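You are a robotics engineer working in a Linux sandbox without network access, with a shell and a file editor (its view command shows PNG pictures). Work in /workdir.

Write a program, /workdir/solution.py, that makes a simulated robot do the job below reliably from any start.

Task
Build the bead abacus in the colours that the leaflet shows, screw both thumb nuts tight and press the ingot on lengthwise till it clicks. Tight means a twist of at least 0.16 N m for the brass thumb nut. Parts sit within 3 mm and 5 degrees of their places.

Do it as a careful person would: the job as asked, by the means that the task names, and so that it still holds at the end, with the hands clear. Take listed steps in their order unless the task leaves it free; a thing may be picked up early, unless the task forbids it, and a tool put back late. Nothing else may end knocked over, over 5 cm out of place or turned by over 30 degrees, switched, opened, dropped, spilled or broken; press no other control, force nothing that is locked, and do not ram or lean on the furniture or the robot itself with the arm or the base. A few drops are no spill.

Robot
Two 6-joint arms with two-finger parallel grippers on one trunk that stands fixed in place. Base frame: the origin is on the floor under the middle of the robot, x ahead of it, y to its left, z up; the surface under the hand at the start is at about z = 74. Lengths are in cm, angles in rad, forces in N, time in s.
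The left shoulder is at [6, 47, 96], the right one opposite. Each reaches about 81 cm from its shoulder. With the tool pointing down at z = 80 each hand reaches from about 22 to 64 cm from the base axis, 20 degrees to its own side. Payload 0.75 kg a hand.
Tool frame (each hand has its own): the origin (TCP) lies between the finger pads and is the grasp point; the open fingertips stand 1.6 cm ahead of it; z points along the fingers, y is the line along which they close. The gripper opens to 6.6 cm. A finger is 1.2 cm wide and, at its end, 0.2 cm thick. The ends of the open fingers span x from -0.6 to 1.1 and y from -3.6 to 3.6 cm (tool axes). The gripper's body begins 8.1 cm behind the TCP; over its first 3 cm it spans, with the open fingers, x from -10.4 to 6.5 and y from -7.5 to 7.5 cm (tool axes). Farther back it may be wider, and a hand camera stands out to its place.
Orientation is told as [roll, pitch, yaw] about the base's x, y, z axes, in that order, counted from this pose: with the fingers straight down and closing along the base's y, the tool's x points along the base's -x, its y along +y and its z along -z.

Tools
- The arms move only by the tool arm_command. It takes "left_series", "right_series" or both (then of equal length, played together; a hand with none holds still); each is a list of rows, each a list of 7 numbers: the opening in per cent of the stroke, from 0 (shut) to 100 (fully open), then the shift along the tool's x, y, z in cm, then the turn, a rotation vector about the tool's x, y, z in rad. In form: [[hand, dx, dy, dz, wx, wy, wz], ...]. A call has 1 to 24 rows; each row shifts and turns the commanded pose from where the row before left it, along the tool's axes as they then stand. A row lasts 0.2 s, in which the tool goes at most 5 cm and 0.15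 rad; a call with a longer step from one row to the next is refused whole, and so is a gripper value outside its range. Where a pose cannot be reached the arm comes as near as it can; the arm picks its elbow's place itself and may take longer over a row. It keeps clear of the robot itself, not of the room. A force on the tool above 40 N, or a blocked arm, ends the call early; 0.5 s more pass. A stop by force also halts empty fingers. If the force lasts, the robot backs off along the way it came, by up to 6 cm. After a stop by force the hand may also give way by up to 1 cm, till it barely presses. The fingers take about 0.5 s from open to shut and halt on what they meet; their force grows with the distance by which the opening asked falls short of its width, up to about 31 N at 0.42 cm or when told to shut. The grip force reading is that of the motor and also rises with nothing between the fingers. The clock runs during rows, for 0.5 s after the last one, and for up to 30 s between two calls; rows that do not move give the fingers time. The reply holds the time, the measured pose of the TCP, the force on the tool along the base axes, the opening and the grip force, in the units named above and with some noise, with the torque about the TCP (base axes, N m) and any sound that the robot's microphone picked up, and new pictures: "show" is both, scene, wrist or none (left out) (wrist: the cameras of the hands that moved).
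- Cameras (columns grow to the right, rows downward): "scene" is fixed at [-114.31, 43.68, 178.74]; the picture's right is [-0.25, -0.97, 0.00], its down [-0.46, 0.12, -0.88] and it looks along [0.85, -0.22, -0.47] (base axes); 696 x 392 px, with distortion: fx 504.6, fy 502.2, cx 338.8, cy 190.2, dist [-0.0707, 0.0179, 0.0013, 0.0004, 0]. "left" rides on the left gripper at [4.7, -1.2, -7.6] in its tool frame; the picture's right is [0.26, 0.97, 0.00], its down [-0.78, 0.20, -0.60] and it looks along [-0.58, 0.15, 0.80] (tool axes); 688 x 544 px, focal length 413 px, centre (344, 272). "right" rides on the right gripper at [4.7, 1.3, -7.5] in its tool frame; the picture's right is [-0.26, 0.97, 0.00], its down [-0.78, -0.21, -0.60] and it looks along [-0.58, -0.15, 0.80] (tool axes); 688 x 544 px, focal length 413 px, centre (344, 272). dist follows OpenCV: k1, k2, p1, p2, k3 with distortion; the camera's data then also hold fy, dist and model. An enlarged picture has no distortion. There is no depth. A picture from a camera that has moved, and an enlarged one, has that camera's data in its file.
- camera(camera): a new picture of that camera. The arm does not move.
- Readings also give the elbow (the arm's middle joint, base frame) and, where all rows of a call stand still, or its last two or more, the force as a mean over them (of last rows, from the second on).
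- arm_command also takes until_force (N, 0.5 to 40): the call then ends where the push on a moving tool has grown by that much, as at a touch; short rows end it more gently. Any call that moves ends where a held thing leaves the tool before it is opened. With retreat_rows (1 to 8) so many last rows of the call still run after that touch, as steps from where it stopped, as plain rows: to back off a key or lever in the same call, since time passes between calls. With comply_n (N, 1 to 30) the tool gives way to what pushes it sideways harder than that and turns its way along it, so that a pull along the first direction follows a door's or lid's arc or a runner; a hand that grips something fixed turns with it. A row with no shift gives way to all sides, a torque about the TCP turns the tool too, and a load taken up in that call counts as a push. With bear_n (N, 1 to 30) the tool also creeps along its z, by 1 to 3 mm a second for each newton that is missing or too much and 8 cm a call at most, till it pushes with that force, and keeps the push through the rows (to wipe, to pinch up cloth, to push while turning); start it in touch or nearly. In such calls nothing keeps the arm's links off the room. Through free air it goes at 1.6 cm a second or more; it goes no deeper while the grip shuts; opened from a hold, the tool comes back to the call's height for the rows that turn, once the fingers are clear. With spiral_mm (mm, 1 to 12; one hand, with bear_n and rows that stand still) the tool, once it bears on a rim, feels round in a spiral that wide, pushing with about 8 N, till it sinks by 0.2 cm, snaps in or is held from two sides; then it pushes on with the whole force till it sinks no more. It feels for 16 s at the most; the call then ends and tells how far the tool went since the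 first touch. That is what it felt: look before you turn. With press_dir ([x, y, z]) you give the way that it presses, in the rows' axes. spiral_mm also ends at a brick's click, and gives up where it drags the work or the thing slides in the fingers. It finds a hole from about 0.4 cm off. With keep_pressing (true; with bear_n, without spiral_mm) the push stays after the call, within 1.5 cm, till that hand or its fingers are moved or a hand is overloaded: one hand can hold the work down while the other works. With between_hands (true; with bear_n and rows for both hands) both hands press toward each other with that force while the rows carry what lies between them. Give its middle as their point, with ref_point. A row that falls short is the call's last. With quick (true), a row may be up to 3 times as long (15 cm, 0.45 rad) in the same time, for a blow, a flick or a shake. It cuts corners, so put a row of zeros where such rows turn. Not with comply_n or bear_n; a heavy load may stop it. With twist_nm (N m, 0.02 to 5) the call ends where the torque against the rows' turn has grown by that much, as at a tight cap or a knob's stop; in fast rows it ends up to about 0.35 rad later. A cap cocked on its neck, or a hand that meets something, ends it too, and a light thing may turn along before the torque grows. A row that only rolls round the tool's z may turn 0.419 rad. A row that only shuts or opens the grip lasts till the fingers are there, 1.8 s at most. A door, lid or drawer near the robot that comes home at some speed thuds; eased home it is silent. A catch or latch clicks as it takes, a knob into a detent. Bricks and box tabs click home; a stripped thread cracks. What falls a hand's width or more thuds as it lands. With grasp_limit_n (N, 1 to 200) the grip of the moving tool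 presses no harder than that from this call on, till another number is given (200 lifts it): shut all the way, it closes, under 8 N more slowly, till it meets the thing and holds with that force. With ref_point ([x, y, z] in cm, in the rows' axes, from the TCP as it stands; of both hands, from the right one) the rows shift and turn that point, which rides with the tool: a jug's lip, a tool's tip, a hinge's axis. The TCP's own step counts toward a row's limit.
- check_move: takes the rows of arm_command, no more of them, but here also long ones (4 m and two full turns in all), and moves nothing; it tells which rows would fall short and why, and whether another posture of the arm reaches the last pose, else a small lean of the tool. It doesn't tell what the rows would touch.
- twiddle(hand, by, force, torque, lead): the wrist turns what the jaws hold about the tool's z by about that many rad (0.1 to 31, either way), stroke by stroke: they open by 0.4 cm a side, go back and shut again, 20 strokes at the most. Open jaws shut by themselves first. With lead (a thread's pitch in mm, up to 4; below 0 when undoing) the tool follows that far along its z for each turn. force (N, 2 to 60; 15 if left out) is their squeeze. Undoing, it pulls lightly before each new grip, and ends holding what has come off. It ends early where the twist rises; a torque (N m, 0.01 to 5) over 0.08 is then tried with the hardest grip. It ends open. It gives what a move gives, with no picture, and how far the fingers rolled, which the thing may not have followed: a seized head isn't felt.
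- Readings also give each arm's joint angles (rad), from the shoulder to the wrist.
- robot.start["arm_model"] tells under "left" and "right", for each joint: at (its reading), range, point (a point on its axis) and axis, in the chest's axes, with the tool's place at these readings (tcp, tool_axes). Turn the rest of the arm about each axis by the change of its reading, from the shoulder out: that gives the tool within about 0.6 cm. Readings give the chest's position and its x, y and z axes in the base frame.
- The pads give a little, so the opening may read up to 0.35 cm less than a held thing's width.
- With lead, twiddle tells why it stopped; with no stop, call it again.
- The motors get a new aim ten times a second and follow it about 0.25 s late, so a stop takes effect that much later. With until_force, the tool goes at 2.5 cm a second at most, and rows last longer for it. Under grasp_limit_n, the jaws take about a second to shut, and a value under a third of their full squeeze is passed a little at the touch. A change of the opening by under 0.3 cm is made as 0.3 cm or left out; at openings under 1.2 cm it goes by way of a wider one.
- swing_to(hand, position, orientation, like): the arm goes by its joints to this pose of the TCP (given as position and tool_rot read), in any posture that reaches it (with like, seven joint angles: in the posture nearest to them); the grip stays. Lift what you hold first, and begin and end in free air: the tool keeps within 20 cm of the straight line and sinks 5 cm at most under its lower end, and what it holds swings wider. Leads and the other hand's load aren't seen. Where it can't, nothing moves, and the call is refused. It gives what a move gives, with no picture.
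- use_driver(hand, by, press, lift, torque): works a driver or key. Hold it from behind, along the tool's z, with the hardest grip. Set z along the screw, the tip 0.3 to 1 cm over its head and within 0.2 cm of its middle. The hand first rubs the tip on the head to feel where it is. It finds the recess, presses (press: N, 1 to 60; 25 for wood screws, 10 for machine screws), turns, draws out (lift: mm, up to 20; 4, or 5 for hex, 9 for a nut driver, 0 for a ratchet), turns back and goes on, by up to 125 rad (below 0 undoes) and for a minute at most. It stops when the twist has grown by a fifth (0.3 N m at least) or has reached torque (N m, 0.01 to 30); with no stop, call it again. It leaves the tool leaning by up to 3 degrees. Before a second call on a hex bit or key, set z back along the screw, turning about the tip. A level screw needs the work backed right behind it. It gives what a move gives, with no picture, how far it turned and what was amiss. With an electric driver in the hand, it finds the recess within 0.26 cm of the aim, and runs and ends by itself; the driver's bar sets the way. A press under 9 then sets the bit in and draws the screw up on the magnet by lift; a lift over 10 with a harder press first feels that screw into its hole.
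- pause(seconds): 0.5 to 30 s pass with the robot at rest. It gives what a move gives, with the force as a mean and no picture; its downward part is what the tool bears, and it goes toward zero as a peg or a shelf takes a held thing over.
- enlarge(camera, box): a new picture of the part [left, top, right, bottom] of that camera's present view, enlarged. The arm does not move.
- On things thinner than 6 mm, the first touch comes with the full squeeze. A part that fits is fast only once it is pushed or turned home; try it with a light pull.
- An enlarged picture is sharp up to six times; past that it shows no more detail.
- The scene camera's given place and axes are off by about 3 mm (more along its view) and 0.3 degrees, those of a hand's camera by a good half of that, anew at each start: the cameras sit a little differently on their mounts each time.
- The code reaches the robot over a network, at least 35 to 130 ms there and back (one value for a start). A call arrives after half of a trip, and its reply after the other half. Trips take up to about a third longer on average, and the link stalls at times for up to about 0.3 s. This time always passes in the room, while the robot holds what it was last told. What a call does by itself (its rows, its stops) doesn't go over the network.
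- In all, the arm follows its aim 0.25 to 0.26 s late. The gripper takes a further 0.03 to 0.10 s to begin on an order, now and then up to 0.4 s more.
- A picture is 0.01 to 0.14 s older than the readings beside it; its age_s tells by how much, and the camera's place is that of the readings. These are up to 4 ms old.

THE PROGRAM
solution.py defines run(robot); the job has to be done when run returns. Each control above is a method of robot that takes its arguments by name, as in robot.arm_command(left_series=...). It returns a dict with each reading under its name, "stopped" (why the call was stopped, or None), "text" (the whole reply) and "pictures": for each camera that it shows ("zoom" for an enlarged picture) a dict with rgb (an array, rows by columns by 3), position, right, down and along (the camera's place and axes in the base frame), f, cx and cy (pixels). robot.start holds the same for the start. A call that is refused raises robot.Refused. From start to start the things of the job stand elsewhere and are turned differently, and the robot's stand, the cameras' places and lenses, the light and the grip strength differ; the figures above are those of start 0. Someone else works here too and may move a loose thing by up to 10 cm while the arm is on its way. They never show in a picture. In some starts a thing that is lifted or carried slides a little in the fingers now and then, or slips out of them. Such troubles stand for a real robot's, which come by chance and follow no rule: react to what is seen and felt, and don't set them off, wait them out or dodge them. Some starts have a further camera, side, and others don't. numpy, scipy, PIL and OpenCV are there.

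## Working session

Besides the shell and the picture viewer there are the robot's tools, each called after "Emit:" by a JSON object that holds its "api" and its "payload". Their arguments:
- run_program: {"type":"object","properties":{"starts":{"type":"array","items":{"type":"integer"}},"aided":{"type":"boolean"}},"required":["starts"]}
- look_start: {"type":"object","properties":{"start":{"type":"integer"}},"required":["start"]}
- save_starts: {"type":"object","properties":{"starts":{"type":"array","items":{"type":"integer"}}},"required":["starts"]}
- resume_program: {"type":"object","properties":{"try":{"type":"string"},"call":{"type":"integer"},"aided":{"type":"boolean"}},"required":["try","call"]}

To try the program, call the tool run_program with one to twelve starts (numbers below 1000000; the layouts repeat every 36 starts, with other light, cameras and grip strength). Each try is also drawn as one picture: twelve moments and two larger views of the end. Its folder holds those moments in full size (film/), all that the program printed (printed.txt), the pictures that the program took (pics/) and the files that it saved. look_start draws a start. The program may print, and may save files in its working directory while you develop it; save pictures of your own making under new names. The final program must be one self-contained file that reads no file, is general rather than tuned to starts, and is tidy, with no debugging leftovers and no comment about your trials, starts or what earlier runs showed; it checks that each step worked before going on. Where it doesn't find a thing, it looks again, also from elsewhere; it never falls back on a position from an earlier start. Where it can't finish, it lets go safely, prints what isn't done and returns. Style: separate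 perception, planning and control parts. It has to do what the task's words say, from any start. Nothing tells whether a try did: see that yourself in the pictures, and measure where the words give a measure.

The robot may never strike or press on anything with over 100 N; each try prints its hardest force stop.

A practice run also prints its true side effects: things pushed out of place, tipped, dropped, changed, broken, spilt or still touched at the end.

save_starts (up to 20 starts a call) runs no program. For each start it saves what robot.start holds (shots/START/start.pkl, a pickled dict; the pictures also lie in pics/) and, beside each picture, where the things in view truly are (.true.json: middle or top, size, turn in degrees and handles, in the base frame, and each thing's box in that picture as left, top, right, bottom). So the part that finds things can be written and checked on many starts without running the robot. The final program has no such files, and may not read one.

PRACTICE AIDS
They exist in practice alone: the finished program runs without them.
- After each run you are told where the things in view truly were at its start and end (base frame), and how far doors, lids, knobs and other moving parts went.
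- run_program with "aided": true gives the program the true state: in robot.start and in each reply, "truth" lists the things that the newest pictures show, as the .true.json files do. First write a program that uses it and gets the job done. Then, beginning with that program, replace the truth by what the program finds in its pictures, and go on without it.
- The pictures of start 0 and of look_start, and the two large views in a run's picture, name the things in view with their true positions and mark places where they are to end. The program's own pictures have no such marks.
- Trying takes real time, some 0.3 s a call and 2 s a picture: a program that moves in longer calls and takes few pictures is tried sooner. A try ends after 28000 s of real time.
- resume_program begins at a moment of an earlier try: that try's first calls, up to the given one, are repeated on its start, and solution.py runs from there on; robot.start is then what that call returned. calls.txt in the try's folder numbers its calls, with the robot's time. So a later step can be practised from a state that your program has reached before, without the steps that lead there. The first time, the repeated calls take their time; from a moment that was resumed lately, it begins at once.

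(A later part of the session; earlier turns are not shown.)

```bash
cd /workdir; sed -n 270,510p src/g_planning.py
```

```text
    tool: np.ndarray
    slot: Part = None
    drop: np.ndarray = None
    goal: np.ndarray = None


def cheapest_task(tasks):
    return min((task for task in tasks if task.cost < np.inf), key=lambda task: task.cost, default=None)


class Planner:
    """Decides which arm takes which part next, and where it puts it."""

    def __init__(self, arms, scene, slots):
        self.arms, self.scene = arms, scene
        self.slots = [slot for slot in slots if slot not in scene.mounted]

    def fittings(self, arm, slot, foot):
        """An arm's tool poses and costs for a slot; for a nut, the other has to steady the abacus."""
        held, _, cost = holds(slot.kind, for_fitting=True)
        tools, end = fittings(arm, slot, held, Room(self.scene, foot=foot))
        if slot.kind == "nut" and end[0] < np.inf:
            rings = swept_rings(arm.model, arm.model.inverse(shifted(tools[0], -0.5 * UP)))
            end += steadying(arm.partner, Room(self.scene, foot=foot, rings=rings))[1]
        return tools, cost + end

    def plan_fitting(self, slots, parts, foot, busy=None, girth=0.0):
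        """The easiest way to put one of the parts straight into one of the slots."""
        tasks = []
        for arm, kind in product(self.arms, dict.fromkeys(part.kind for part in parts)):
            held = holds(kind, for_fitting=True)[0]
            ends = [(slot, self.fittings(arm, slot, foot)[1]) for slot in slots if slot.kind == kind]
            for part in (part for part in parts if ends and part.kind == kind):
                tools, start = picks(arm, part, held, Room(self.scene, part, foot, girth))
                for slot, end in ends:
                    total = start + end + 2.0 * (arm is not busy)
                    tasks.append(Task(total.min(), arm, part, tools[total.argmin()], slot))
        return cheapest_task(tasks)

    def plan_regrip(self, slot, seen):
        """How to grip a part that stands on its pin with the pose `seen`, but isn't fastened."""
        part, tasks = Part(slot.kind, self.scene.foot.pose @ seen), []
        for arm in self.arms:
            (tool,), (cost,) = self.fittings(arm, slot, self.scene.foot.pose)
            tasks.append(Task(cost, arm, part, shifted(tool, UP * (seen[2, 3] - tip_of(slot))), slot))
        return cheapest_task(tasks)

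    def plan_carry(self, part, goals, is_useful=lambda goal: True):
        """A way to carry a part to one of the first goals that are any use."""
        lying, gripped, cost = holds(part.kind, for_fitting=False)
        room = Room(self.scene, without=part)
        starts = {arm: picks(arm, part, lying, Room(self.scene) if part.kind == "foot" else room)
                  for arm in self.arms}
        tasks = []
        for goal in goals:
            for arm, (tools, start) in starts.items():
                usable = np.flatnonzero(start < np.inf)
                if len(usable) and norm(goal[:2, 3] - arm.model.shoulder[:2]) < 74:
                    drops, end = picks(arm, Part(part.kind, goal), gripped[usable], room)
                    total = (cost + start)[usable] + end
                    best = total.argmin()
                    if total[best] < np.inf and is_useful(goal):
                        tasks.append(Task(total[best], arm, part, tools[usable[best]],
                                          drop=drops[best], goal=goal))
            if len(tasks) >= 8:
                break
        return cheapest_task(tasks)

    def fitters(self, slot, foot):
        """The arms that can fill a slot with the foot at this pose, each with its cost per hold."""
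        costs = {arm: self.fittings(arm, slot, foot)[1] for arm in self.arms}
        return {arm: cost for arm, cost in costs.items() if cost.min() < np.inf}

    def spots(self, part, arms, foot, away_from=()):
        """Free poses on the table within easy reach of one of the arms, nearest first."""
        scene = self.scene
        yaws = [0.0] if part.kind in ROUND else TURNS[:12:2]
        x, y, yaw = grid(np.arange(24, 56, 2.0), np.arange(-50, 51, 2.0), yaws).T
        poses = pose(np.stack([x, y, np.full_like(x, scene.table)], 1), about(2, yaw))
        points = apply(poses, np.insert(Part(part.kind, np.eye(4)).outline, 2, 0, axis=1))
        xy = points[..., :2]
        reach = np.min([norm(poses[:, :2, 3] - arm.model.shoulder[:2], axis=1) for arm in arms], 0)
        gaps = [other.gap(xy) - 2.0 for other in scene.parts if other is not part]
        gaps += [other.gap(xy) - 6.0 for other in away_from]
        if part is not scene.foot:
            gaps += [Part("foot", T).gap(xy) - 4.0 for T in (foot, scene.foot.pose)]
        gaps += [distance[Plan.cell(xy)] - 3.0 for distance in (scene.to_edge, *scene.to_clutter.values())]
        gaps += [-apply(inv(scene.leaflet), points)[..., 1] - 5.0]
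        way = norm(poses[:, :2, 3] - part.xy, axis=1)
        free = (np.min(gaps, (0, 2)) > 0) & (reach > 27) & (reach < 57) & (way > 2)
        return poses[free][(way + 0.8 * np.abs(reach - 42))[free].argsort()][:300]

    def plan_nearer(self, part, slots, foot, away_from=()):
        """A carry after which the part can go straight into one of the slots."""
        ends = {}
        for slot in (slot for slot in slots if slot.kind == part.kind):
            for arm, cost in self.fitters(slot, foot).items():
                ends[arm] = np.minimum(cost, ends.get(arm, np.inf))
        if not ends:
            return None
        held, room = holds(part.kind, for_fitting=True)[0], Room(self.scene, part, foot, SAFE_GIRTH + 0.6)

        def is_useful(goal):
            return any((picks(arm, Part(part.kind, goal), held, room)[1] + cost).min() < cost.min() + 4
                       for arm, cost in ends.items())

        return self.plan_carry(part, self.spots(part, ends, foot, away_from), is_useful)

    def plan_supply(self, slots, busy):
        """Fit a part if one lies right; else bring one to where it does, or make room round one."""
        foot, parts = self.scene.foot.pose, self.scene.parts
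        wanted = [part for part in parts if any(part.kind == slot.kind for slot in slots)]
        task = self.plan_fitting(slots, wanted, foot, busy)
        for part in wanted:
            task = task or self.plan_nearer(part, slots, foot)
        for part, other in product(wanted, parts):
            if other is not part and other.gap(part.outline).min() < 4:
                task = task or self.plan_nearer(other, self.slots, foot, away_from=[part])
        return task

    def serves(self, site):
        """Whether with the foot there either arm can fill each slot, and one at least those on top."""
        kinds = {(slot.kind not in COLOURS and slot.kind, slot.pose[0, 3]): slot for slot in self.slots}
        return all(len(self.fitters(slot, site)) > (slot.kind not in FASTENED) for slot in kinds.values())

    def in_the_way(self, site):
        """The parts that lie on a site, or so near that the foot would box them in."""
        gaps = {part: Part("foot", site).gap(part.outline).min() for part in self.scene.parts}
        margin, girth = (-np.inf, GIRTH) if site is self.scene.foot.pose else (1.5, SAFE_GIRTH)
        return [part for part in sorted(gaps, key=gaps.get) if gaps[part] < margin
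                or gaps[part] < 10 and not self.plan_fitting(self.slots, [part], site, girth=girth)]

    def sites(self):
        """Poses for the foot between the arms, first those where little has to be cleared away."""
        scene = self.scene

        def cost(site):
            foot = Part("foot", site)
            crowd = sum(np.clip(1.3 - foot.gap(part.outline).min() / 5, 0, 1) for part in scene.parts)
            return crowd + ((site[0, 3] - 29) / 3) ** 2 + (site[1, 3] / 2.5) ** 2

        def is_free(site):
            cells = Plan.cell(Part("foot", site).outline)
            return min(scene.to_edge[cells].min() - 2, scene.to_clutter[3.0][cells].min() - 1) > 0

        sites = [upright(x, y, scene.table, yaw)
                 for x, y, yaw in grid(np.arange(27, 39), [-2, 0, 2], rad([80, 90, 100]))]
        return filter(self.serves, [scene.foot.pose, *sorted(filter(is_free, sites), key=cost)])

    def plan_siting(self):
        """The next carry on the way to having the foot at a good site; None if there is none to do."""
        foot, stuck = self.scene.foot, []
        for site in islice(self.sites(), 10):
            blocking = self.in_the_way(site)
            if not blocking and site is foot.pose:
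                return None
            tasks = ((self.plan_nearer(part, self.slots, site) for part in blocking) if blocking
                     else [self.plan_carry(foot, [site])])
            if task := next(filter(None, tasks), None):
                return task
            stuck = stuck or [Part("foot", site), *blocking]
        return self.plan_carry(foot, self.spots(foot, self.arms, foot.pose, stuck))

    def next_task(self, step, busy):
        """What to do next for the slots of this step; None if nothing can be done."""
        slots = [slot for slot in step if slot in self.slots]
        if self.scene.mounted:
            return self.plan_supply(slots, busy) or self.plan_siting()
        return self.plan_siting() or self.plan_supply(slots, busy)


# ---------------------------------------------------------------- planning: where to look from

ROUND_OF_VIEWS = [(29, 16, 106, -8, -19, 6), (33, 38, 108, 19, -25, 34), (55, 30, 113, 106, -40, 15),
                  (51, 45, 104, -75, -25, 25), (37, 39, 111, -105, -27, 1), (24, 36, 108, -72, -22, 0)]
PARKED = (30, 45, 104, -30, 0, 0)


def station(arm, x, y, z, heading, tilt, roll):
    """A tool pose of the left arm, given in cm and degrees, or its mirror image for the right."""
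    return pose([x, arm.sign * y, z], tool_axes(*rad([arm.sign * heading, tilt, arm.sign * roll])))


def round_of_views(arm, count):
    """Poses that show the table on this arm's side; each further round looks from elsewhere."""
    change = [(0, 0, 0, 0, 0, 0), (1, -5, 1, 12, 4, -15), (-1, 3, 1, -12, 2, 20)][count % 3]
    tools = np.array([station(arm, *np.add(place, change)) for place in ROUND_OF_VIEWS])
    return tools[arm.model.comfortable(arm.model.inverse(tools))]


def shown(arm, tools, marks, in_hand):
    """For each tool pose, which marks are in the picture and not behind the shapes in the hand."""
    local = apply(inv(tools), marks).reshape(-1, 3)
    lens = Camera(arm.first_picture, arm.mount)
    visible = lens.inside(lens.project(local), 15) & ~lens.hidden(local, in_hand, margin=0.3)
    return visible.reshape(len(tools), -1)


def plan_look(arms, scene, marks, facings, distances, bodies, tried):
    """An arm and its pose to see marks from about one of the directions, past the given bodies.

    It keeps away from the camera places that have been `tried`.
    """
    R = tool_axes(*grid(TURNS, rad(np.arange(-30, 61, 15)), rad([-45, 0, 45])).T)
    options = []
    for (rank, arm), distance in product(enumerate(arms), distances):
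        sight = [-1.5, 0, 12] - arm.mount[:3, 3]
        sight = R @ sight / norm(sight)
        eyes = marks.mean(0) - distance * sight
        tools = pose(eyes - R @ arm.mount[:3, 3], R)
        visible = shown(arm, tools, marks, [(finger_shape(FULL_OPENING), np.eye(4))])
        cost = (Room(scene).strain(arm.model, tools[:, None], hand_balls(arm.sign, FULL_OPENING), want=3)
                + (np.arccos((-sight @ np.transpose(facings)).max(1) * 0.999) / 0.5) ** 2 + 1.5 * rank
                + sum(6 * np.exp(-(norm(eyes - eye, axis=1) / 12) ** 2) for eye in tried)
                + np.where(tools[:, 2, 3] < scene.table + 12, np.inf, 0))
        for k in (cost - 10 * visible.mean(1)).argsort()[:20]:
            clear = ~Camera(arm.first_picture, tools[k] @ arm.mount).hidden(marks, bodies)
            options.append((cost[k] - 10 * (visible[k] & clear).mean(), arm, tools[k]))
    cost, arm, tool = min(options, key=lambda option: option[0])
    return (arm, tool) if cost < np.inf else None


def plan_sighting(arm, scene, slot, tool, held, tried):
    """A pose above the pins, turned like `tool`, in which they show past the held part."""
    shifts = grid([-4, -2, 0, 2], [-5, -3.5, -2, 0, 2, 3.5, 5], [2.0, 3.5, 5.0, 7.0])
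    level = about(2, yaw_of(tool))
    tools = shifted(tool, shifts @ level.T + UP * (max(PIN_TOP.values()) - tip_of(slot)))
    marks = np.array([[x, 0, top - depth] for depth in (0, 2, 6) for x, top in PIN_TOP.items()])
    worth = np.repeat([2.0, 0.7, 0.7], len(PIN_TOP)) * (1 + 2 * (marks[:, 0] == slot.pose[0, 3]))
    marks = apply(scene.foot.pose, marks)
    in_hand = [(finger_shape(grip_width(slot.kind)), np.eye(4)), (SHAPES[slot.kind], held)]
    cost = (Room(scene).strain(arm.model, tools[:, None], hand_balls(arm.sign, grip_width(slot.kind)))
            + 0.5 * norm(shifts, axis=1) - shown(arm, tools, marks, in_hand) @ worth
            + sum(4 * np.exp(-(norm(tools[:, :3, 3] - T[:3, 3], axis=1) / 2) ** 2) for T in tried))
    return tools[cost.argmin()] if cost.min() < np.inf else None
```

```bash
cd /workdir; cat src/h_arm.py
```

```text
# ---------------------------------------------------------------- control: one arm


class Setback(Exception):
    """A step did not go as it should; it may be tried again after a fresh look."""


class Lost(Setback):
    """A part has slipped out of the fingers."""


class Resisted(Setback):
    """A turn has ended at the twist that was asked for."""


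class Arm:
    """Drives one arm by its joints, allowing for their offsets, sag and friction."""
    PLAY = np.array([0.0055, 0.0113, 0.0072, 0.003, 0.001, 0.0055])     # half the friction band
    LEARNING = np.array([0.4, 0.6, 0.4, 0.3, 0.3, 0.3])
    STIFFNESS = np.array([130.0, 260.0, 230.0, 60.0, 80.0, 15.0])       # N m per rad
    SAG = 1e-4 * np.array([[0, 6.7, 0, 0, 0, 0], [0, 2.7, 3.2, 0, 0, 0], [0, 1.3, 1.7, 0, 3.0, 0]])
    ROW_SHIFT, ROW_TURN = 4.4, 0.135

    def __init__(self, robot, side):
        self.robot, self.side, self.partner = robot, side, None
        self.sign = 1 if side == "left" else -1
        self.model = Kinematics(robot.start, side)
        self.reply = robot.start
        self.offsets = np.zeros(6)          # true joint angles minus their readings
        self.bias = np.zeros(6)             # how far they trail beyond sag and friction
        self.lift = 0.0                     # how much higher the hand is in close work than they tell
        self.levellings = 0                 # how many looks that rests on
        self.command = self._command_for(self.q)
        self.opening = FULL_OPENING
        self.first_picture = robot.start["pictures"][side]
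        self.told_mount = inv(self.told_pose) @ camera_frame(self.first_picture)
        self.mount = self.told_mount        # the camera in the tool frame
        self.sounds = ""

    # readings

    @property
    def told_pose(self):
        R = Rotation.from_euler("xyz", self.reply[self.side + "_tool_rot"]).as_matrix()
        return pose(self.reply[self.side + "_position"], R @ DOWN)

    @property
    def reading(self):
        listed = np.array(self.reply[self.side + "_joint angles"])[Kinematics.JOINTS]
        return self._joints_at(self.told_pose, listed)

    def _joints_at(self, T, about_these):
        exact = self.model.inverse(T)
        return exact if np.all(np.abs(exact - about_these) < 0.05) else about_these

    @property
    def q(self):
        return self.reading + self.offsets

    @property
    def pose(self):
        return shifted(self.model.forward(self.q), self.lift * UP)

    @property
    def width(self):
        return self.reply[self.side + "_gripper_width"]

    @property
    def push(self):
        """How hard the tool is pushed upward."""
        return self.reply.get(self.side + "_mean force", self.reply[self.side + "_wrist_force"])[2]

    def snapshot(self):
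        """A picture from this hand with the joint readings that belong to it."""
        picture = self.robot.camera(camera=self.side)["pictures"][self.side]
        return picture, self._joints_at(camera_frame(picture) @ inv(self.told_mount), self.reading)

    def view_of(self, picture, readings, lift=0.0):
        tool = shifted(self.model.forward(readings + self.offsets), lift * UP)
        return View(picture, tool @ self.mount, [(finger_shape(self.width), tool)])

    def view(self):
        return self.view_of(*self.snapshot(), self.lift)

    def level(self, excess):
        """Corrects the hand's height after a look in which things seemed by `excess` too high."""
        self.levellings += 1
        self.lift -= excess / min(self.levellings + 0.4, 5.0)

    # commands

    def _call(self, name, **arguments):
        try:
            self.reply = getattr(self.robot, name)(**arguments)
        except self.robot.Refused as refusal:
            raise Setback(f"a move of the {self.side} arm was refused: {refusal}") from None
        self.sounds += "".join(line for line in self.reply["text"].splitlines()
                               if line.startswith("heard"))
        stop = self.reply["stopped"]
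        if stop:
            self.command = self._command_for(self.q)
            if "left the tool" in stop:
                raise Lost(f"a part slipped out of the {self.side} hand")
            raise (Resisted if "torque grew" in stop else Setback)(f"the {self.side} arm was {stop}")

    def _send(self, steps, **options):
        """Plays rows of [shift, turn]."""
        percent = float(np.clip(100 * self.opening / FULL_OPENING, 0, 100))
        rows = [[percent, *map(float, step)] for step in steps]
        for first in range(0, len(rows), 24):
            self._call("arm_command", **{self.side + "_series": rows[first:first + 24]}, **options)

    def _rows(self, commands):
        """The shifts and turns that lead from each of these joint commands to the next."""
        T = self.model.forward(commands)
        step = inv(T[:-1]) @ T[1:]
        return np.hstack([step[:, :3, 3], rotation_vector(step[:, :3, :3])])

    def _steps(self, start, end, speed):
        """Rows that take the commanded joints evenly from start to end, easing in and out."""
        def between(shares):
            return self._rows(start + np.outer(shares, end - start))

        probe = between(np.linspace(0, 1, 17))
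        rows = 16 / speed * max(norm(probe[:, :3], axis=1).max() / self.ROW_SHIFT,
                                norm(probe[:, 3:], axis=1).max() / self.ROW_TURN)
        sizes = [1.0] if rows < 0.4 else [0.5, *[1.0] * int(np.ceil(max(rows - 1.3, 0))), 0.55, 0.25]
        return list(between(np.append(0, np.cumsum(sizes)) / np.sum(sizes)))

    def _drive(self, commands, speed, rest=1):
        steps = []
        for command in commands:
            steps += self._steps(self.command, command, speed)
            self.command = command
        self._send(steps + [np.zeros(6)] * rest)

    def _command_for(self, q, way=0):
        """The command that brings the joints to q when they come from the given directions."""
        elbow, wrist, tool = self.model.links(q)
        outward = about(2, q[0] * self.model.signs[0])[:, 0]
        levers = np.diff([self.model.shoulder, elbow, wrist, tool[:3, 3]], axis=0) @ outward
        return q - self.offsets - levers @ self.SAG + self.bias + self.PLAY * way

    def follow(self, path, speed=1.0, free=True):
        """Goes through joint angles in turn. In free air it learns how far the arm trails."""
        previous, command, commands = self.q, self.command, []
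        for q in path:
            way = np.sign(q - previous) * (np.abs(q - previous) > 0.0015)
            command = np.where(way != 0, self._command_for(q, way), command)
            commands.append(command)
            before, previous = previous, q
        self._drive(commands, speed)
        if free:
            moved = (self.q - before) * way > 0.001
            self.bias = self.bias + np.where(moved, self.LEARNING * np.clip(q - self.q, -0.015, 0.015),
                                             0.002 * way)

    def joints_for(self, tool):
        q = self.model.inverse(shifted(tool, -self.lift * UP))
        if not np.all((q - self.offsets > self.model.low) & (q - self.offsets < self.model.high)):
            raise Setback(f"a pose is out of the {self.side} arm's reach")
        return q

    def move(self, tool, speed=0.5, free=True):
        """A short, nearly straight move."""
        self.follow([self.joints_for(tool)], speed, free)

    def swing(self, tool):
        """A move by the robot's own planner, which also puts the command beyond doubt."""
        command = self._command_for(self.joints_for(tool))
        T = self.model.forward(command)
        self._call("swing_to", hand=self.side, position=T[:3, 3].tolist(),
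                   orientation=Rotation.from_matrix(T[:3, :3] @ DOWN).as_euler("xyz").tolist(),
                   like=np.insert(command, 2, 0.0).tolist())
        self.command = command

    def aim(self, goal, point, tolerance, sinking=False):
        """Sets a point of the tool over its place in the goal pose, and the tool's yaw as well.

        Only the wrist moves, whose joints stick least. With `sinking` it allows for the
        sideways drift of `sink`. Returns how far off the point stays.
        """
        for tries_left in range(8, -1, -1):
            J = self.model.jacobian(self.q, point)
            miss = apply(goal, point) - apply(self.pose, point)
            miss = miss[:2] - sinking * J[:2, 1] / J[2, 1] * miss[2]
            turn = rotation_vector(goal[:3, :3] @ self.pose[:3, :3].T)[2]
            off = np.hypot(norm(miss), tolerance[0] / tolerance[1] * turn)
            if off < tolerance[0] or not tries_left:
                return off
            step = np.clip(np.linalg.solve(J[[0, 1, 5], 3:], [*miss, turn]), -0.1, 0.1)
            self.follow([self.q + np.append([0, 0, 0], step)])

    def sink(self, depth, point=(0, 0, 0)):
        """Lowers a point of the tool by the shoulder alone, so that no other joint can stray.

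        Returns by how much it fell short.
        """
        step, goal = -depth / self.model.jacobian(self.q, point)[2, 1], self.pose[2, 3] - depth
        self.follow([self.q + step * np.eye(6)[1]], speed=0.15, free=False)
        return self.pose[2, 3] - goal

    def press(self, force, over):
        """Presses down by `force` more, and steers the TCP back over the given place."""
        J = self.model.jacobian(self.q)
        steer = np.linalg.solve(J, [*(over - self.pose[:2, 3]), 0, 0, 0, 0])
        self._drive([self.command - force * J[2] / 100 / self.STIFFNESS + 0.7 * steer], 0.15, rest=2)

    def relax(self):
        """Stops pushing and twisting: the command goes to where the arm is."""
        resting = self._command_for(self.q)
        strained = np.abs(self.command - resting) > self.PLAY + 0.006
        if strained.any():
            self._drive([np.where(strained, resting, self.command)], 0.3, rest=0)

    def roll(self, angle, per_row):
        """Turns the tool about its z axis."""
        rows = int(abs(angle) / per_row) + 1
        self.command = self.command + np.eye(6)[5] * self.model.signs * angle
        self._send([[0, 0, 0, 0, 0, angle / rows]] * rows + [np.zeros(6)])

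    def twist_up(self, torque, point):
        """Half a turn about a point of the tool, or less. Returns whether the twist rose to `torque`."""
        change = np.outer(np.arange(24) * self.ROW_TURN, np.eye(6)[5] * self.model.signs)
        stray = (self.model.forward(self.q + change) - self.pose)[:, :2] @ np.append(point, 1)
        change[:, 3:5] = -stray @ inv(self.model.jacobian(self.q, point)[:2, 3:5]).T
        rows, self.command = self._rows(self.command + change), self.command + change[-1]
        try:
            self._send([*rows, np.zeros(6)], twist_nm=torque)
        except Resisted:
            return True
        return False

    @property
    def rolled(self):
        """How far the wrist is turned about the tool's z axis from the middle of its range."""
        return self.reading[5] * self.model.signs[5]

    def grip(self, opening):
        self.opening = opening
        self._send([np.zeros(6)] * 2)
```

```bash
cd /workdir; cat src/i_hand.py
```

```text
# ---------------------------------------------------------------- control: handling the parts

TIGHT = 0.16            # N m, the least twist on a nut
PITCH = 0.1             # of the studs' thread
THREAD = 0.6            # how far a nut goes down its stud till it meets the rail
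SNAP_FORCE = 28.0       # N, the hardest push on the ingot


class Hand:
    """What one arm does with the parts. Every action checks its outcome or raises a Setback."""

    def __init__(self, arm, scene, rings=()):
        self.arm, self.scene = arm, scene
        self.rings = rings          # the room that the other arm takes, if it isn't parked
        self.held = None            # the part in the fingers, with its pose in the tool frame

    def travel(self, tool):
        arm, scene = self.arm, self.scene
        balls = hand_balls(arm.sign, max(arm.opening, arm.width))
        if self.held:
            balls = np.vstack([balls, part_balls(self.held.kind, self.held.pose)])
        heavy = self.held is not None and self.held.kind == "foot"
        room = Room(scene, without=scene.foot if heavy else None, rings=self.rings)
        way = room.route(arm.model, arm.q, arm.joints_for(tool), balls)
        if way is None:
            raise Setback(f"the {arm.side} arm has no clear way")
        arm.follow(way, speed=0.35 if heavy else 0.8 if self.held else 1.0)

    def park(self):
        self.arm.opening = FULL_OPENING
        self.travel(station(self.arm, *PARKED))

    def rise(self, height, speed=0.3):
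        self.arm.move(shifted(self.arm.pose, UP * height), speed)

    def settle(self, tool, point, heights):
        """Brings a point of the tool near its place, within the given heights above it."""
        for _ in range(4):
            self.arm.move(tool, speed=0.25)
            miss = apply(self.arm.pose, point) - apply(tool, point)
            if norm(miss[:2]) < 0.45 and heights[0] < miss[2] < heights[1]:
                return
            if miss[2] > 0.8:
                break
        if norm(miss) > 0.7:
            raise Setback(f"the {self.arm.side} hand doesn't get to where it should")

    def close_on(self, kind):
        self.arm.grip(0.0)
        if abs(self.arm.width - grip_width(kind)) > 0.35:
            raise Setback(f"the fingers didn't close on the {kind}")

    def let_go(self, room=0.8):
        self.arm.relax()
        self.arm.grip(min(self.arm.width + room, FULL_OPENING))
        self.held = None

    # picking up and setting down

    def perform(self, task):
        """Carries out a task; if it fails with the part in hand, puts that back first."""
        unladen, origin = self.arm.bias, None
        try:
            origin = self.pick(task.part, task.tool)
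            self.rise(LIFT, speed=0.2)
            if task.slot:
                self.fit(task.slot)
            else:
                self.set_down(task.drop, unladen)
                task.part.pose = task.goal
                self.scene.parts += [task.part] * (task.part is not self.scene.foot)
        except Lost:
            raise
        except Setback:
            if origin is None:
                self.scene.misses.append(task.tool)
            elif self.held and self.arm.width > 0.3:
                self.rise(2.0)
                self.set_down(origin, unladen)
            raise

    def refasten(self, task):
        """Grips a part that already stands on its pin, and fastens it."""
        self.pick(task.part, task.tool)
        self.finish(task.slot, self.scene.foot.pose, standing=task.part.pose)

    def look_at(self, part):
        """A part's exact pose, or None. The look also shows how high the hand truly is."""
        arm, scene = self.arm, self.scene
        if part is scene.foot:
            return locate_foot(arm.view(), scene, part.pose)
        shot = arm.snapshot()
        if (excess := excess_height(arm.view_of(*shot, arm.lift), scene, part)) is not None:
            arm.level(excess)
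        return locate_part(arm.view_of(*shot, arm.lift), scene, part)

    def pick(self, part, tool):
        """Grips a part that a close look has confirmed; returns the tool's pose."""
        arm, scene = self.arm, self.scene
        held = inv(tool) @ part.pose
        arm.opening, arm.sounds = opening_for(part.kind), ""
        self.travel(backed_off(tool, LOOK_BACK))
        if (found := self.look_at(part)) is None:
            raise Setback(f"the {part.kind} part isn't where it was")
        tool = upright(*found[:3, 3], yaw_of(found)) @ inv(held)
        arm.move(backed_off(tool, 2.2))
        self.settle(tool, (0, 0, 1), heights=(-0.4, 0.15))
        arm.aim(tool, (0, 0, 1), tolerance=(0.15, 0.03))
        self.close_on(part.kind)
        if part.kind in BARS:               # one that lies askew swings into line with the fingers
            grip = pose(apply(arm.pose, (0, 0, 1)))
            found = grip @ upright(0, 0, 0, wrap(yaw_of(tool) - yaw_of(found), np.pi)) @ inv(grip) @ found
        held = inv(arm.pose) @ found
        held[1, 3] = 0.0
        self.held = Part(part.kind, held)
        if part is not scene.foot:
            with suppress(Setback):         # the grip's width has confirmed it already
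                self.measure_hold(arm.view())
        scene.parts = [other for other in scene.parts if other is not part]
        return arm.pose

    def set_down(self, tool, unladen):
        """The last bit goes by the command that suits an empty hand, so the table takes the load."""
        arm = self.arm
        self.travel(shifted(tool, LIFT * UP))
        arm.move(shifted(tool, 1.3 * UP), speed=0.2)
        if self.held.kind == "foot":
            arm.bias = unladen
        arm.move(tool, speed=0.1, free=False)
        if arm.width < 0.3:
            raise Setback(f"the {self.held.kind} part was lost on the way")
        self.let_go(room=1.5)
        arm.move(backed_off(arm.pose, LOOK_BACK), speed=0.3)

    # putting parts on the pins

    def measure_hold(self, view):
        held = locate_held(view, self.arm.pose, self.held)
        if held is None:
            raise Setback(f"the {self.held.kind} part doesn't show between the fingers")
        self.held.pose = held

    def measure_foot(self, view, expected, reach):
        """The foot's pose in this view, past the held part."""
        held = (SHAPES[self.held.kind], self.arm.pose @ self.held.pose)
        foot = locate_foot(view, self.scene, expected, [held], reach)
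        if foot is not None:
            self.scene.place_foot(foot)
        return foot

    def height_in(self, foot):
        """How high the held part's underside is in the foot."""
        return (inv(foot) @ self.arm.pose @ self.held.pose)[2, 3]

    def fit(self, slot):
        arm, scene, tried = self.arm, self.scene, []
        for _ in range(4):
            (tool,), (cost,) = fittings(arm, slot, self.held.pose[None], Room(scene))
            sighting = plan_sighting(arm, scene, slot, tool, self.held.pose, tried)
            if cost == np.inf or sighting is None:
                break
            tried.append(sighting)
            self.travel(sighting)
            view = arm.view()
            self.measure_hold(view)
            foot = self.measure_foot(view, scene.foot.pose, reach=2)
            if foot is None and len(tried) > 1:
                raise Setback("the foot isn't where it was")
            if foot is not None and (foot := self.thread(slot, foot)) is not None:
                return self.finish(slot, foot)
            scene.misses.append(tool)
        raise Setback(f"the {slot.kind} part doesn't go on its pin")

    def thread(self, slot, foot):
        """Lowers the held part over its pin's tip. Returns the foot's pose, or None after a miss."""
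        arm, tip = self.arm, tip_of(slot)

        def goal(height):
            return over_pin(slot, foot, height, arm.pose, self.held.pose)

        arm.move(goal(max(tip + 1.5, 18.3)))
        self.settle(goal(tip + 0.65), self.held.pose[:3, 3], heights=(-0.35, 0.5))
        view = arm.view()
        self.measure_hold(view)
        closer = self.measure_foot(view, foot, reach=0) if slot.kind in ROUND else None
        foot = foot if closer is None else closer
        point = self.held.pose[:3, 3]
        arm.aim(goal(tip), point, tolerance=(0.08, 0.1 if slot.kind in ROUND else 0.012), sinking=True)
        depth, enough = {"nut": (0.6, None), "ingot": (0.8, 0.35)}.get(slot.kind, (1.0, 0.45))
        short = arm.sink(self.height_in(foot) - tip + depth, point)
        if slot.kind == "nut":
            threaded = self.start_nut(foot, touching=short > 0.2)
        else:
            self.measure_hold(arm.view())
            threaded = self.height_in(foot) < tip - enough
        if not threaded:
            self.rise(2.0)
        return foot if threaded else None

    def finish(self, slot, foot, standing=None):
        """Takes a threaded part home, fastens it if it is one to be fastened, and withdraws.

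        `standing` is the pose of a part that was found on its pin, rather than just put there.
        """
        arm = self.arm
        if slot.kind == "nut":
            self.held = None
            gap = THREAD if standing is None else standing[2, 3] - self.scene.table - RAIL_TOP
            with Hand(arm.partner, self.scene, swept_rings(arm.model, arm.q)).steadying():
                self.screw((self.scene.table + foot[2, 3]) / 2 + RAIL_TOP, gap, counted=standing is None)
        elif slot.kind == "ingot":
            self.snap(foot)
        elif slot.kind in BARS:
            self.slide_down(slot, foot)
        else:
            arm.sink(max(self.height_in(foot) - release_height(slot), 0.0))
        self.let_go()
        self.scene.mounted.append(slot)
        self.withdraw()

    def withdraw(self):
        """Straight up, till the fingertips are above the abacus."""
        height = self.scene.table + RAIL_TOP + 5.5 - self.arm.pose[2, 3]
        for _ in range(steps := int(np.ceil(height / 5))):
            self.rise(height / steps)

    def slide_down(self, slot, foot):
        seat, point = release_height(slot), self.held.pose[:3, 3]
        for _ in range(12):
            if self.height_in(foot) < seat + 0.25:
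                return
            goal = over_pin(slot, foot, max(self.height_in(foot) - 1.2, seat), self.arm.pose, self.held.pose)
            self.arm.move(goal, speed=0.1, free=False)
            self.arm.aim(goal, point, tolerance=(0.15, 0.015))
        self.rise(tip_of(slot) - self.height_in(foot))
        raise Setback(f"the {slot.kind} sticks on the way down")

    def snap(self, foot):
        """Sets the threaded ingot lengthwise, and presses harder and harder till it clicks."""
        arm = self.arm
        skew, self.held = wrap(yaw_of(inv(foot) @ arm.pose @ self.held.pose), np.pi), None
        if abs(skew) > 0.02:
            arm.roll(skew, per_row=0.1)
        for _ in range(3):
            over = arm.pose[:2, 3]
            for _ in range(12):
                arm.press(3.5, over)
                if "snap" in arm.sounds or "click" in arm.sounds:
                    print("The ingot has clicked.")
                    return
                if arm.push > SNAP_FORCE:
                    break
            self.let_go()                   # the fingers may have slid down on to the rail
            self.rise(0.5)
            self.close_on("ingot")
        raise Setback("the ingot doesn't click")

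    # screwing

    def start_nut(self, foot, touching):
        """Gives the nut a first turn, and tries with a light pull whether its thread has caught."""
        arm = self.arm
        nut, self.held = self.held, None
        if not touching:
            arm.sink(0.5)
        arm.roll(0.7, per_row=0.15)
        seat = arm.pose[2, 3]
        arm.sink(-0.7)
        before, height = arm.view(), arm.pose[2, 3]
        for pull in (1.0, 1.2, 1.4, 1.6, 1.8):
            if arm.pose[2, 3] < height + 0.7:
                arm.sink(-pull)
        caught = not stayed_put(before, arm.view(), self.scene.shape_of(self.scene.foot), foot,
                                (SHAPES["nut"], arm.pose @ nut.pose))
        for _ in range(2):
            if caught and arm.pose[2, 3] > seat + 0.15:
                arm.sink(arm.pose[2, 3] - seat + 0.3)
        self.held = nut
        return caught

    def release_nut(self):
        with suppress(Lost):
            self.arm.relax()
        self.arm.grip(opening_for("nut"))

    def take_nut(self, place, height, grip):
        """Winds the open hand back and grips the nut on its stud, at the tool's point `grip`.

        Two looks from opposite sides cancel the camera's errors.
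        """
        arm, aside = self.arm, []

        def over_nut(point):
            return pose([*place, height + 1.05], tool_axes(yaw_of(arm.pose) + np.pi)) @ inv(pose(point))

        self.release_nut()
        arm.aim(over_nut((0, 0, 1)), (0, 0, 1), tolerance=(0.45, 0.2))
        for roll in (STROKE[0] + np.pi, STROKE[0]):
            arm.roll(roll - arm.rolled, per_row=0.38)
            if (seen := locate_nut(arm.view(), upright(*place, height))) is not None:
                aside.append(seen[:2, 3] - apply(arm.pose, (0, 0, 1))[:2])
        if not aside:
            raise Setback("the nut doesn't show on its stud")
        place = apply(arm.pose, (0, 0, 1))[:2] + np.mean(aside, 0)
        tool = over_nut(grip)
        if lean_of(arm.pose) > 0.03 or abs(arm.pose[2, 3] - tool[2, 3]) > 0.15:
            self.settle(tool, grip, heights=(-0.15, 0.15))
        arm.aim(tool, grip, tolerance=(0.08, 0.2))
        self.close_on("nut")

    @contextmanager
    def steadying(self):
        """Holds the rail's free end, so that the abacus can't turn along with the other hand."""
        arm = self.arm
        tool, cost = steadying(arm, Room(self.scene, rings=self.rings))
        if cost == np.inf:
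            raise Setback("the other hand can't get at the abacus")
        arm.opening = opening_for("rail") + 0.8
        self.travel(backed_off(tool, LOOK_BACK))
        if (foot := self.look_at(self.scene.foot)) is not None:
            grip = inv(self.scene.foot.pose) @ tool
            self.scene.place_foot(foot)
            tool = self.scene.foot.pose @ grip
        try:
            arm.move(backed_off(tool, 2.2))
            self.settle(tool, (0, 0, 1), heights=(-0.3, 0.25))
            arm.aim(tool, (0, 0, 1), tolerance=(0.2, 0.04))
            self.close_on("rail")
            arm.relax()
            yield
        finally:
            arm.grip(opening_for("rail") + 0.8)
            arm.move(backed_off(tool, LOOK_BACK), speed=0.3)
            self.park()

    def screw(self, rail_top, gap, counted):
        """Turns the gripped nut down, stroke by stroke, till it is tight.

        It stands `gap` above the rail. If that is `counted` from the thread's start, the twist
        need not be watched before the last bit.
        """
        arm, margin, resisted, first_gap = self.arm, 0.05, False, gap
        place = apply(arm.pose, (0, 0, 1))[:2]
        for stroke in range(20):
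            free_turn = counted * (2 * np.pi * gap / PITCH - 0.9)
            watched = free_turn < 0.3
            grip = (PAD_MIDDLE * watched, 0, 1)
            if stroke or watched:
                self.take_nut(place, rail_top + max(gap, 0.0), grip)
            place, start, resisted_before, resisted = apply(arm.pose, grip)[:2], arm.rolled, resisted, False
            with suppress(Lost):
                if watched:
                    resisted = arm.twist_up(TIGHT + margin, grip)
                else:
                    arm.roll(min(free_turn, STROKE[1] - start), per_row=0.25)
            gap -= PITCH * (arm.rolled - start) / (2 * np.pi)
            if resisted and (resisted_before or counted and gap < 0):
                turns = (first_gap - gap) / PITCH
                print(f"A nut is tight at {TIGHT + margin:.3f} N m after {turns:.2f} turns.")
                return self.release_nut()
            if gap < -PITCH / 4 and not resisted:
                margin = max(0.7 * margin, 0.015)       # the fingers slip short of that twist
        raise Setback("the nut doesn't come tight")
```

```bash
cd /workdir; cat src/j_job.py
```

```text
# ---------------------------------------------------------------- the job

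TABLE = 74.0
KIT_SIZE = 20           # loose parts: fifteen beads, beam, rail, two nuts and the ingot
PATIENCE = 4            # attempts in a row that may get no further
UNUSABLE_DATA = (ValueError, IndexError, ArithmeticError, cv2.error)    # raised by a hopeless picture
STEP_NAMES = ["the first row of beads", "the second row of beads", "the third row of beads",
              "the fourth row of beads", "the beam", "the upper row of beads", "the top rail",
              "the thumb nuts", "the ingot"]


class Job:
    def __init__(self, robot):
        self.arms = [Arm(robot, side) for side in ("left", "right")]
        self.arms[0].partner, self.arms[1].partner = self.arms[::-1]
        self.busy = None            # the one arm that isn't parked
        self.scene = None
        self.steps = None
        self.steps_done = 0
        self.rounds = 0
        self.calibrated = False

    def hand(self, arm):
        """This arm's hand, with the other one out of its way."""
        if self.busy is not arm:
            self.park()
        self.busy = arm
        return Hand(arm, self.scene)

    def park(self):
        if arm := self.busy:
            Hand(arm, self.scene).park()
            self.busy = None

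    def look(self, marks, facings, distances, bodies, tried):
        """A view of the marks from a place that hasn't been tried."""
        arms = sorted(self.arms, key=lambda arm: arm is not self.busy)
        plan = plan_look(arms, self.scene, marks, facings, distances, bodies, tried)
        if plan is None:
            raise Setback("there is no place to look from")
        arm, tool = plan
        hand = self.hand(arm)
        arm.opening = FULL_OPENING
        hand.travel(tool)
        view = arm.view()
        tried.append(view.eye)
        return view

    # taking stock

    def take_round(self):
        """Pictures of the whole table, as (arm, picture, joint readings)."""
        shots = []
        for arm in self.arms:
            arm.opening = FULL_OPENING
            arm.swing(station(arm, *PARKED))
        for arm in self.arms:
            for tool in round_of_views(arm, self.rounds):
                arm.move(tool, speed=1.0)
                shots.append((arm, *arm.snapshot()))
            arm.move(station(arm, *PARKED), speed=1.0)
        self.rounds += 1
        return shots

    def calibrate(self, shots):
        for arm in self.arms:
            arm.mount = camera_mount([picture for a, picture, _ in shots if a is arm], arm.told_mount)
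        offsets = calibrate([(arm.model, arm.mount, q, arm.view_of(picture, q))
                             for arm, picture, q in shots], TABLE)
        for arm in self.arms if offsets else ():
            arm.offsets = offsets[arm.model]
        self.calibrated = offsets is not None

    def survey(self):
        """Finds all things afresh; looks again from elsewhere while any is missing."""
        self.park()
        shots, known = [], self.scene
        for _ in range(2):
            shots += self.take_round()
            if not self.calibrated:
                self.calibrate(shots)
            views = [arm.view_of(picture, q) for arm, picture, q in shots]
            leaflet = known.leaflet if self.steps else find_leaflet(views, TABLE)
            foot = find_foot(views, TABLE)
            if not self.calibrated or leaflet is None or foot is None:
                continue
            self.scene = Scene(views, TABLE, leaflet, foot, known)
            if len(self.scene.parts) + len(self.scene.mounted) >= KIT_SIZE:
                break
        if self.scene is known:
            raise Setback("the kit and its leaflet aren't to be seen")

    def read_steps(self):
        """Reads the leaflet, till all rows are clear and agree with the beads on the table."""
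        scene, sights, tried = self.scene, [], []
        unread, beads = BEAD_STEPS, Counter(part.kind for part in scene.parts if part.kind in COLOURS)
        for _ in range(6):
            marks = on_sheet(scene.leaflet, np.vstack([unread + [side, 0] for side in (-5, 0, 4)]))
            view = self.look(marks, [(scene.leaflet @ SHEET)[:3, 2]], (32, 40),
                             [(scene.shape_of(scene.foot), scene.foot.pose)], tried)
            if (leaflet := locate_leaflet(view, scene.leaflet)) is not None:
                sights.append((view, leaflet))
                scene.leaflet = upright(*leaflet[:2, 3], scene.table, yaw_of(leaflet))
            rows = read_leaflet(sights)
            if all(rows) and not beads - Counter(sum(rows, ())):
                self.steps = steps_for(rows)
                return
            unread = BEAD_STEPS if all(rows) else BEAD_STEPS[[row is None for row in rows]]
        raise Setback("the leaflet can't be read")

    def inspect(self, slots):
        """The poses in the foot of the parts that show on these slots' pins, from one side or another."""
        scene, seen, tried = self.scene, {}, []
        for _ in range(3):
            unsure = [slot for slot in slots if slot not in seen or not is_seated(slot, seen[slot])]
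            if not unsure:
                break
            foot = scene.foot.pose
            marks = np.vstack([apply(foot @ slot.pose, rectangle(*SIZE[slot.kind]) * [0.6, 0.6, 1])
                               for slot in unsure])
            facings = [foot[:3, :3] @ [0, side * 0.7, 0.7] for side in (-1, 1)]
            view = self.look(marks, facings, (20, 27), [(scene.shape_of(scene.foot, slots), foot)], tried)
            foot = locate_foot(view, scene, foot)
            if foot is not None:
                scene.place_foot(foot)
                found = {slot: locate_mounted(view, scene, foot, slot) for slot in unsure}
                seen.update({slot: T for slot, T in found.items() if T is not None})
        return seen

    # building

    def planner(self):
        return Planner(self.arms, self.scene, sum(self.steps, []))

    def take_up(self, step):
        """Finds out whether parts that are missing from the table have got onto their pins."""
        scene = self.scene
        missing = Counter(slot.kind for slot in self.planner().slots) - Counter(p.kind for p in scene.parts)
        slots = [slot for slot in step if slot not in scene.mounted and slot.kind in missing]
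        for slot, seen in self.inspect(slots).items():
            if slot.kind in FASTENED and (task := self.planner().plan_regrip(slot, seen)):
                self.hand(task.arm).refasten(task)
                self.inspect([slot])
            elif slot.kind not in FASTENED and is_seated(slot, seen):
                scene.mounted.append(slot)

    def build_step(self, step):
        for _ in range(25):
            if all(slot in self.scene.mounted for slot in step):
                break
            task = self.planner().next_task(step, self.busy)
            if task is None:
                raise Setback("a part is missing or out of reach")
            self.hand(task.arm).perform(task)
            if task.part is self.scene.foot:
                self.survey()
            elif task.slot and task.slot.kind == "nut":
                self.inspect([task.slot])
        seen = self.inspect(step)
        amiss = [slot for slot in step if slot not in seen or not is_seated(slot, seen[slot])]
        if amiss:
            self.scene.mounted[:] = [slot for slot in self.scene.mounted if slot not in amiss]
            raise Setback("not all parts show in their places")

    def stand_clear(self):
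        """Lets go of whatever is in the hand, and parks the arm."""
        if self.busy:
            hand = Hand(self.busy, self.scene)
            hand.let_go(room=0.8 * (self.busy.opening == 0))
            hand.rise(LIFT)
        self.park()

    @property
    def progress(self):
        return self.steps_done + (len(self.scene.mounted) if self.scene else 0)

    def attempt(self):
        """Takes stock and builds on from where the work stands."""
        self.stand_clear()
        self.survey()
        if self.steps is None:
            self.read_steps()
        for step in self.steps[self.steps_done:]:
            self.take_up(step)
            self.build_step(step)
            self.steps_done += 1
        self.park()


def run(robot):
    job, furthest, patience = Job(robot), 0, PATIENCE
    while patience:
        try:
            job.attempt()
            print("The abacus is built.")
            return
        except (Setback, *UNUSABLE_DATA) as setback:
            print("Setback:", setback)
        patience = PATIENCE if job.progress > furthest else patience - 1
        furthest = max(furthest, job.progress)
    with suppress(Setback, *UNUSABLE_DATA):
        job.stand_clear()
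    print("Not done:", ", ".join(STEP_NAMES[job.steps_done:]) or "parking the arms")
```

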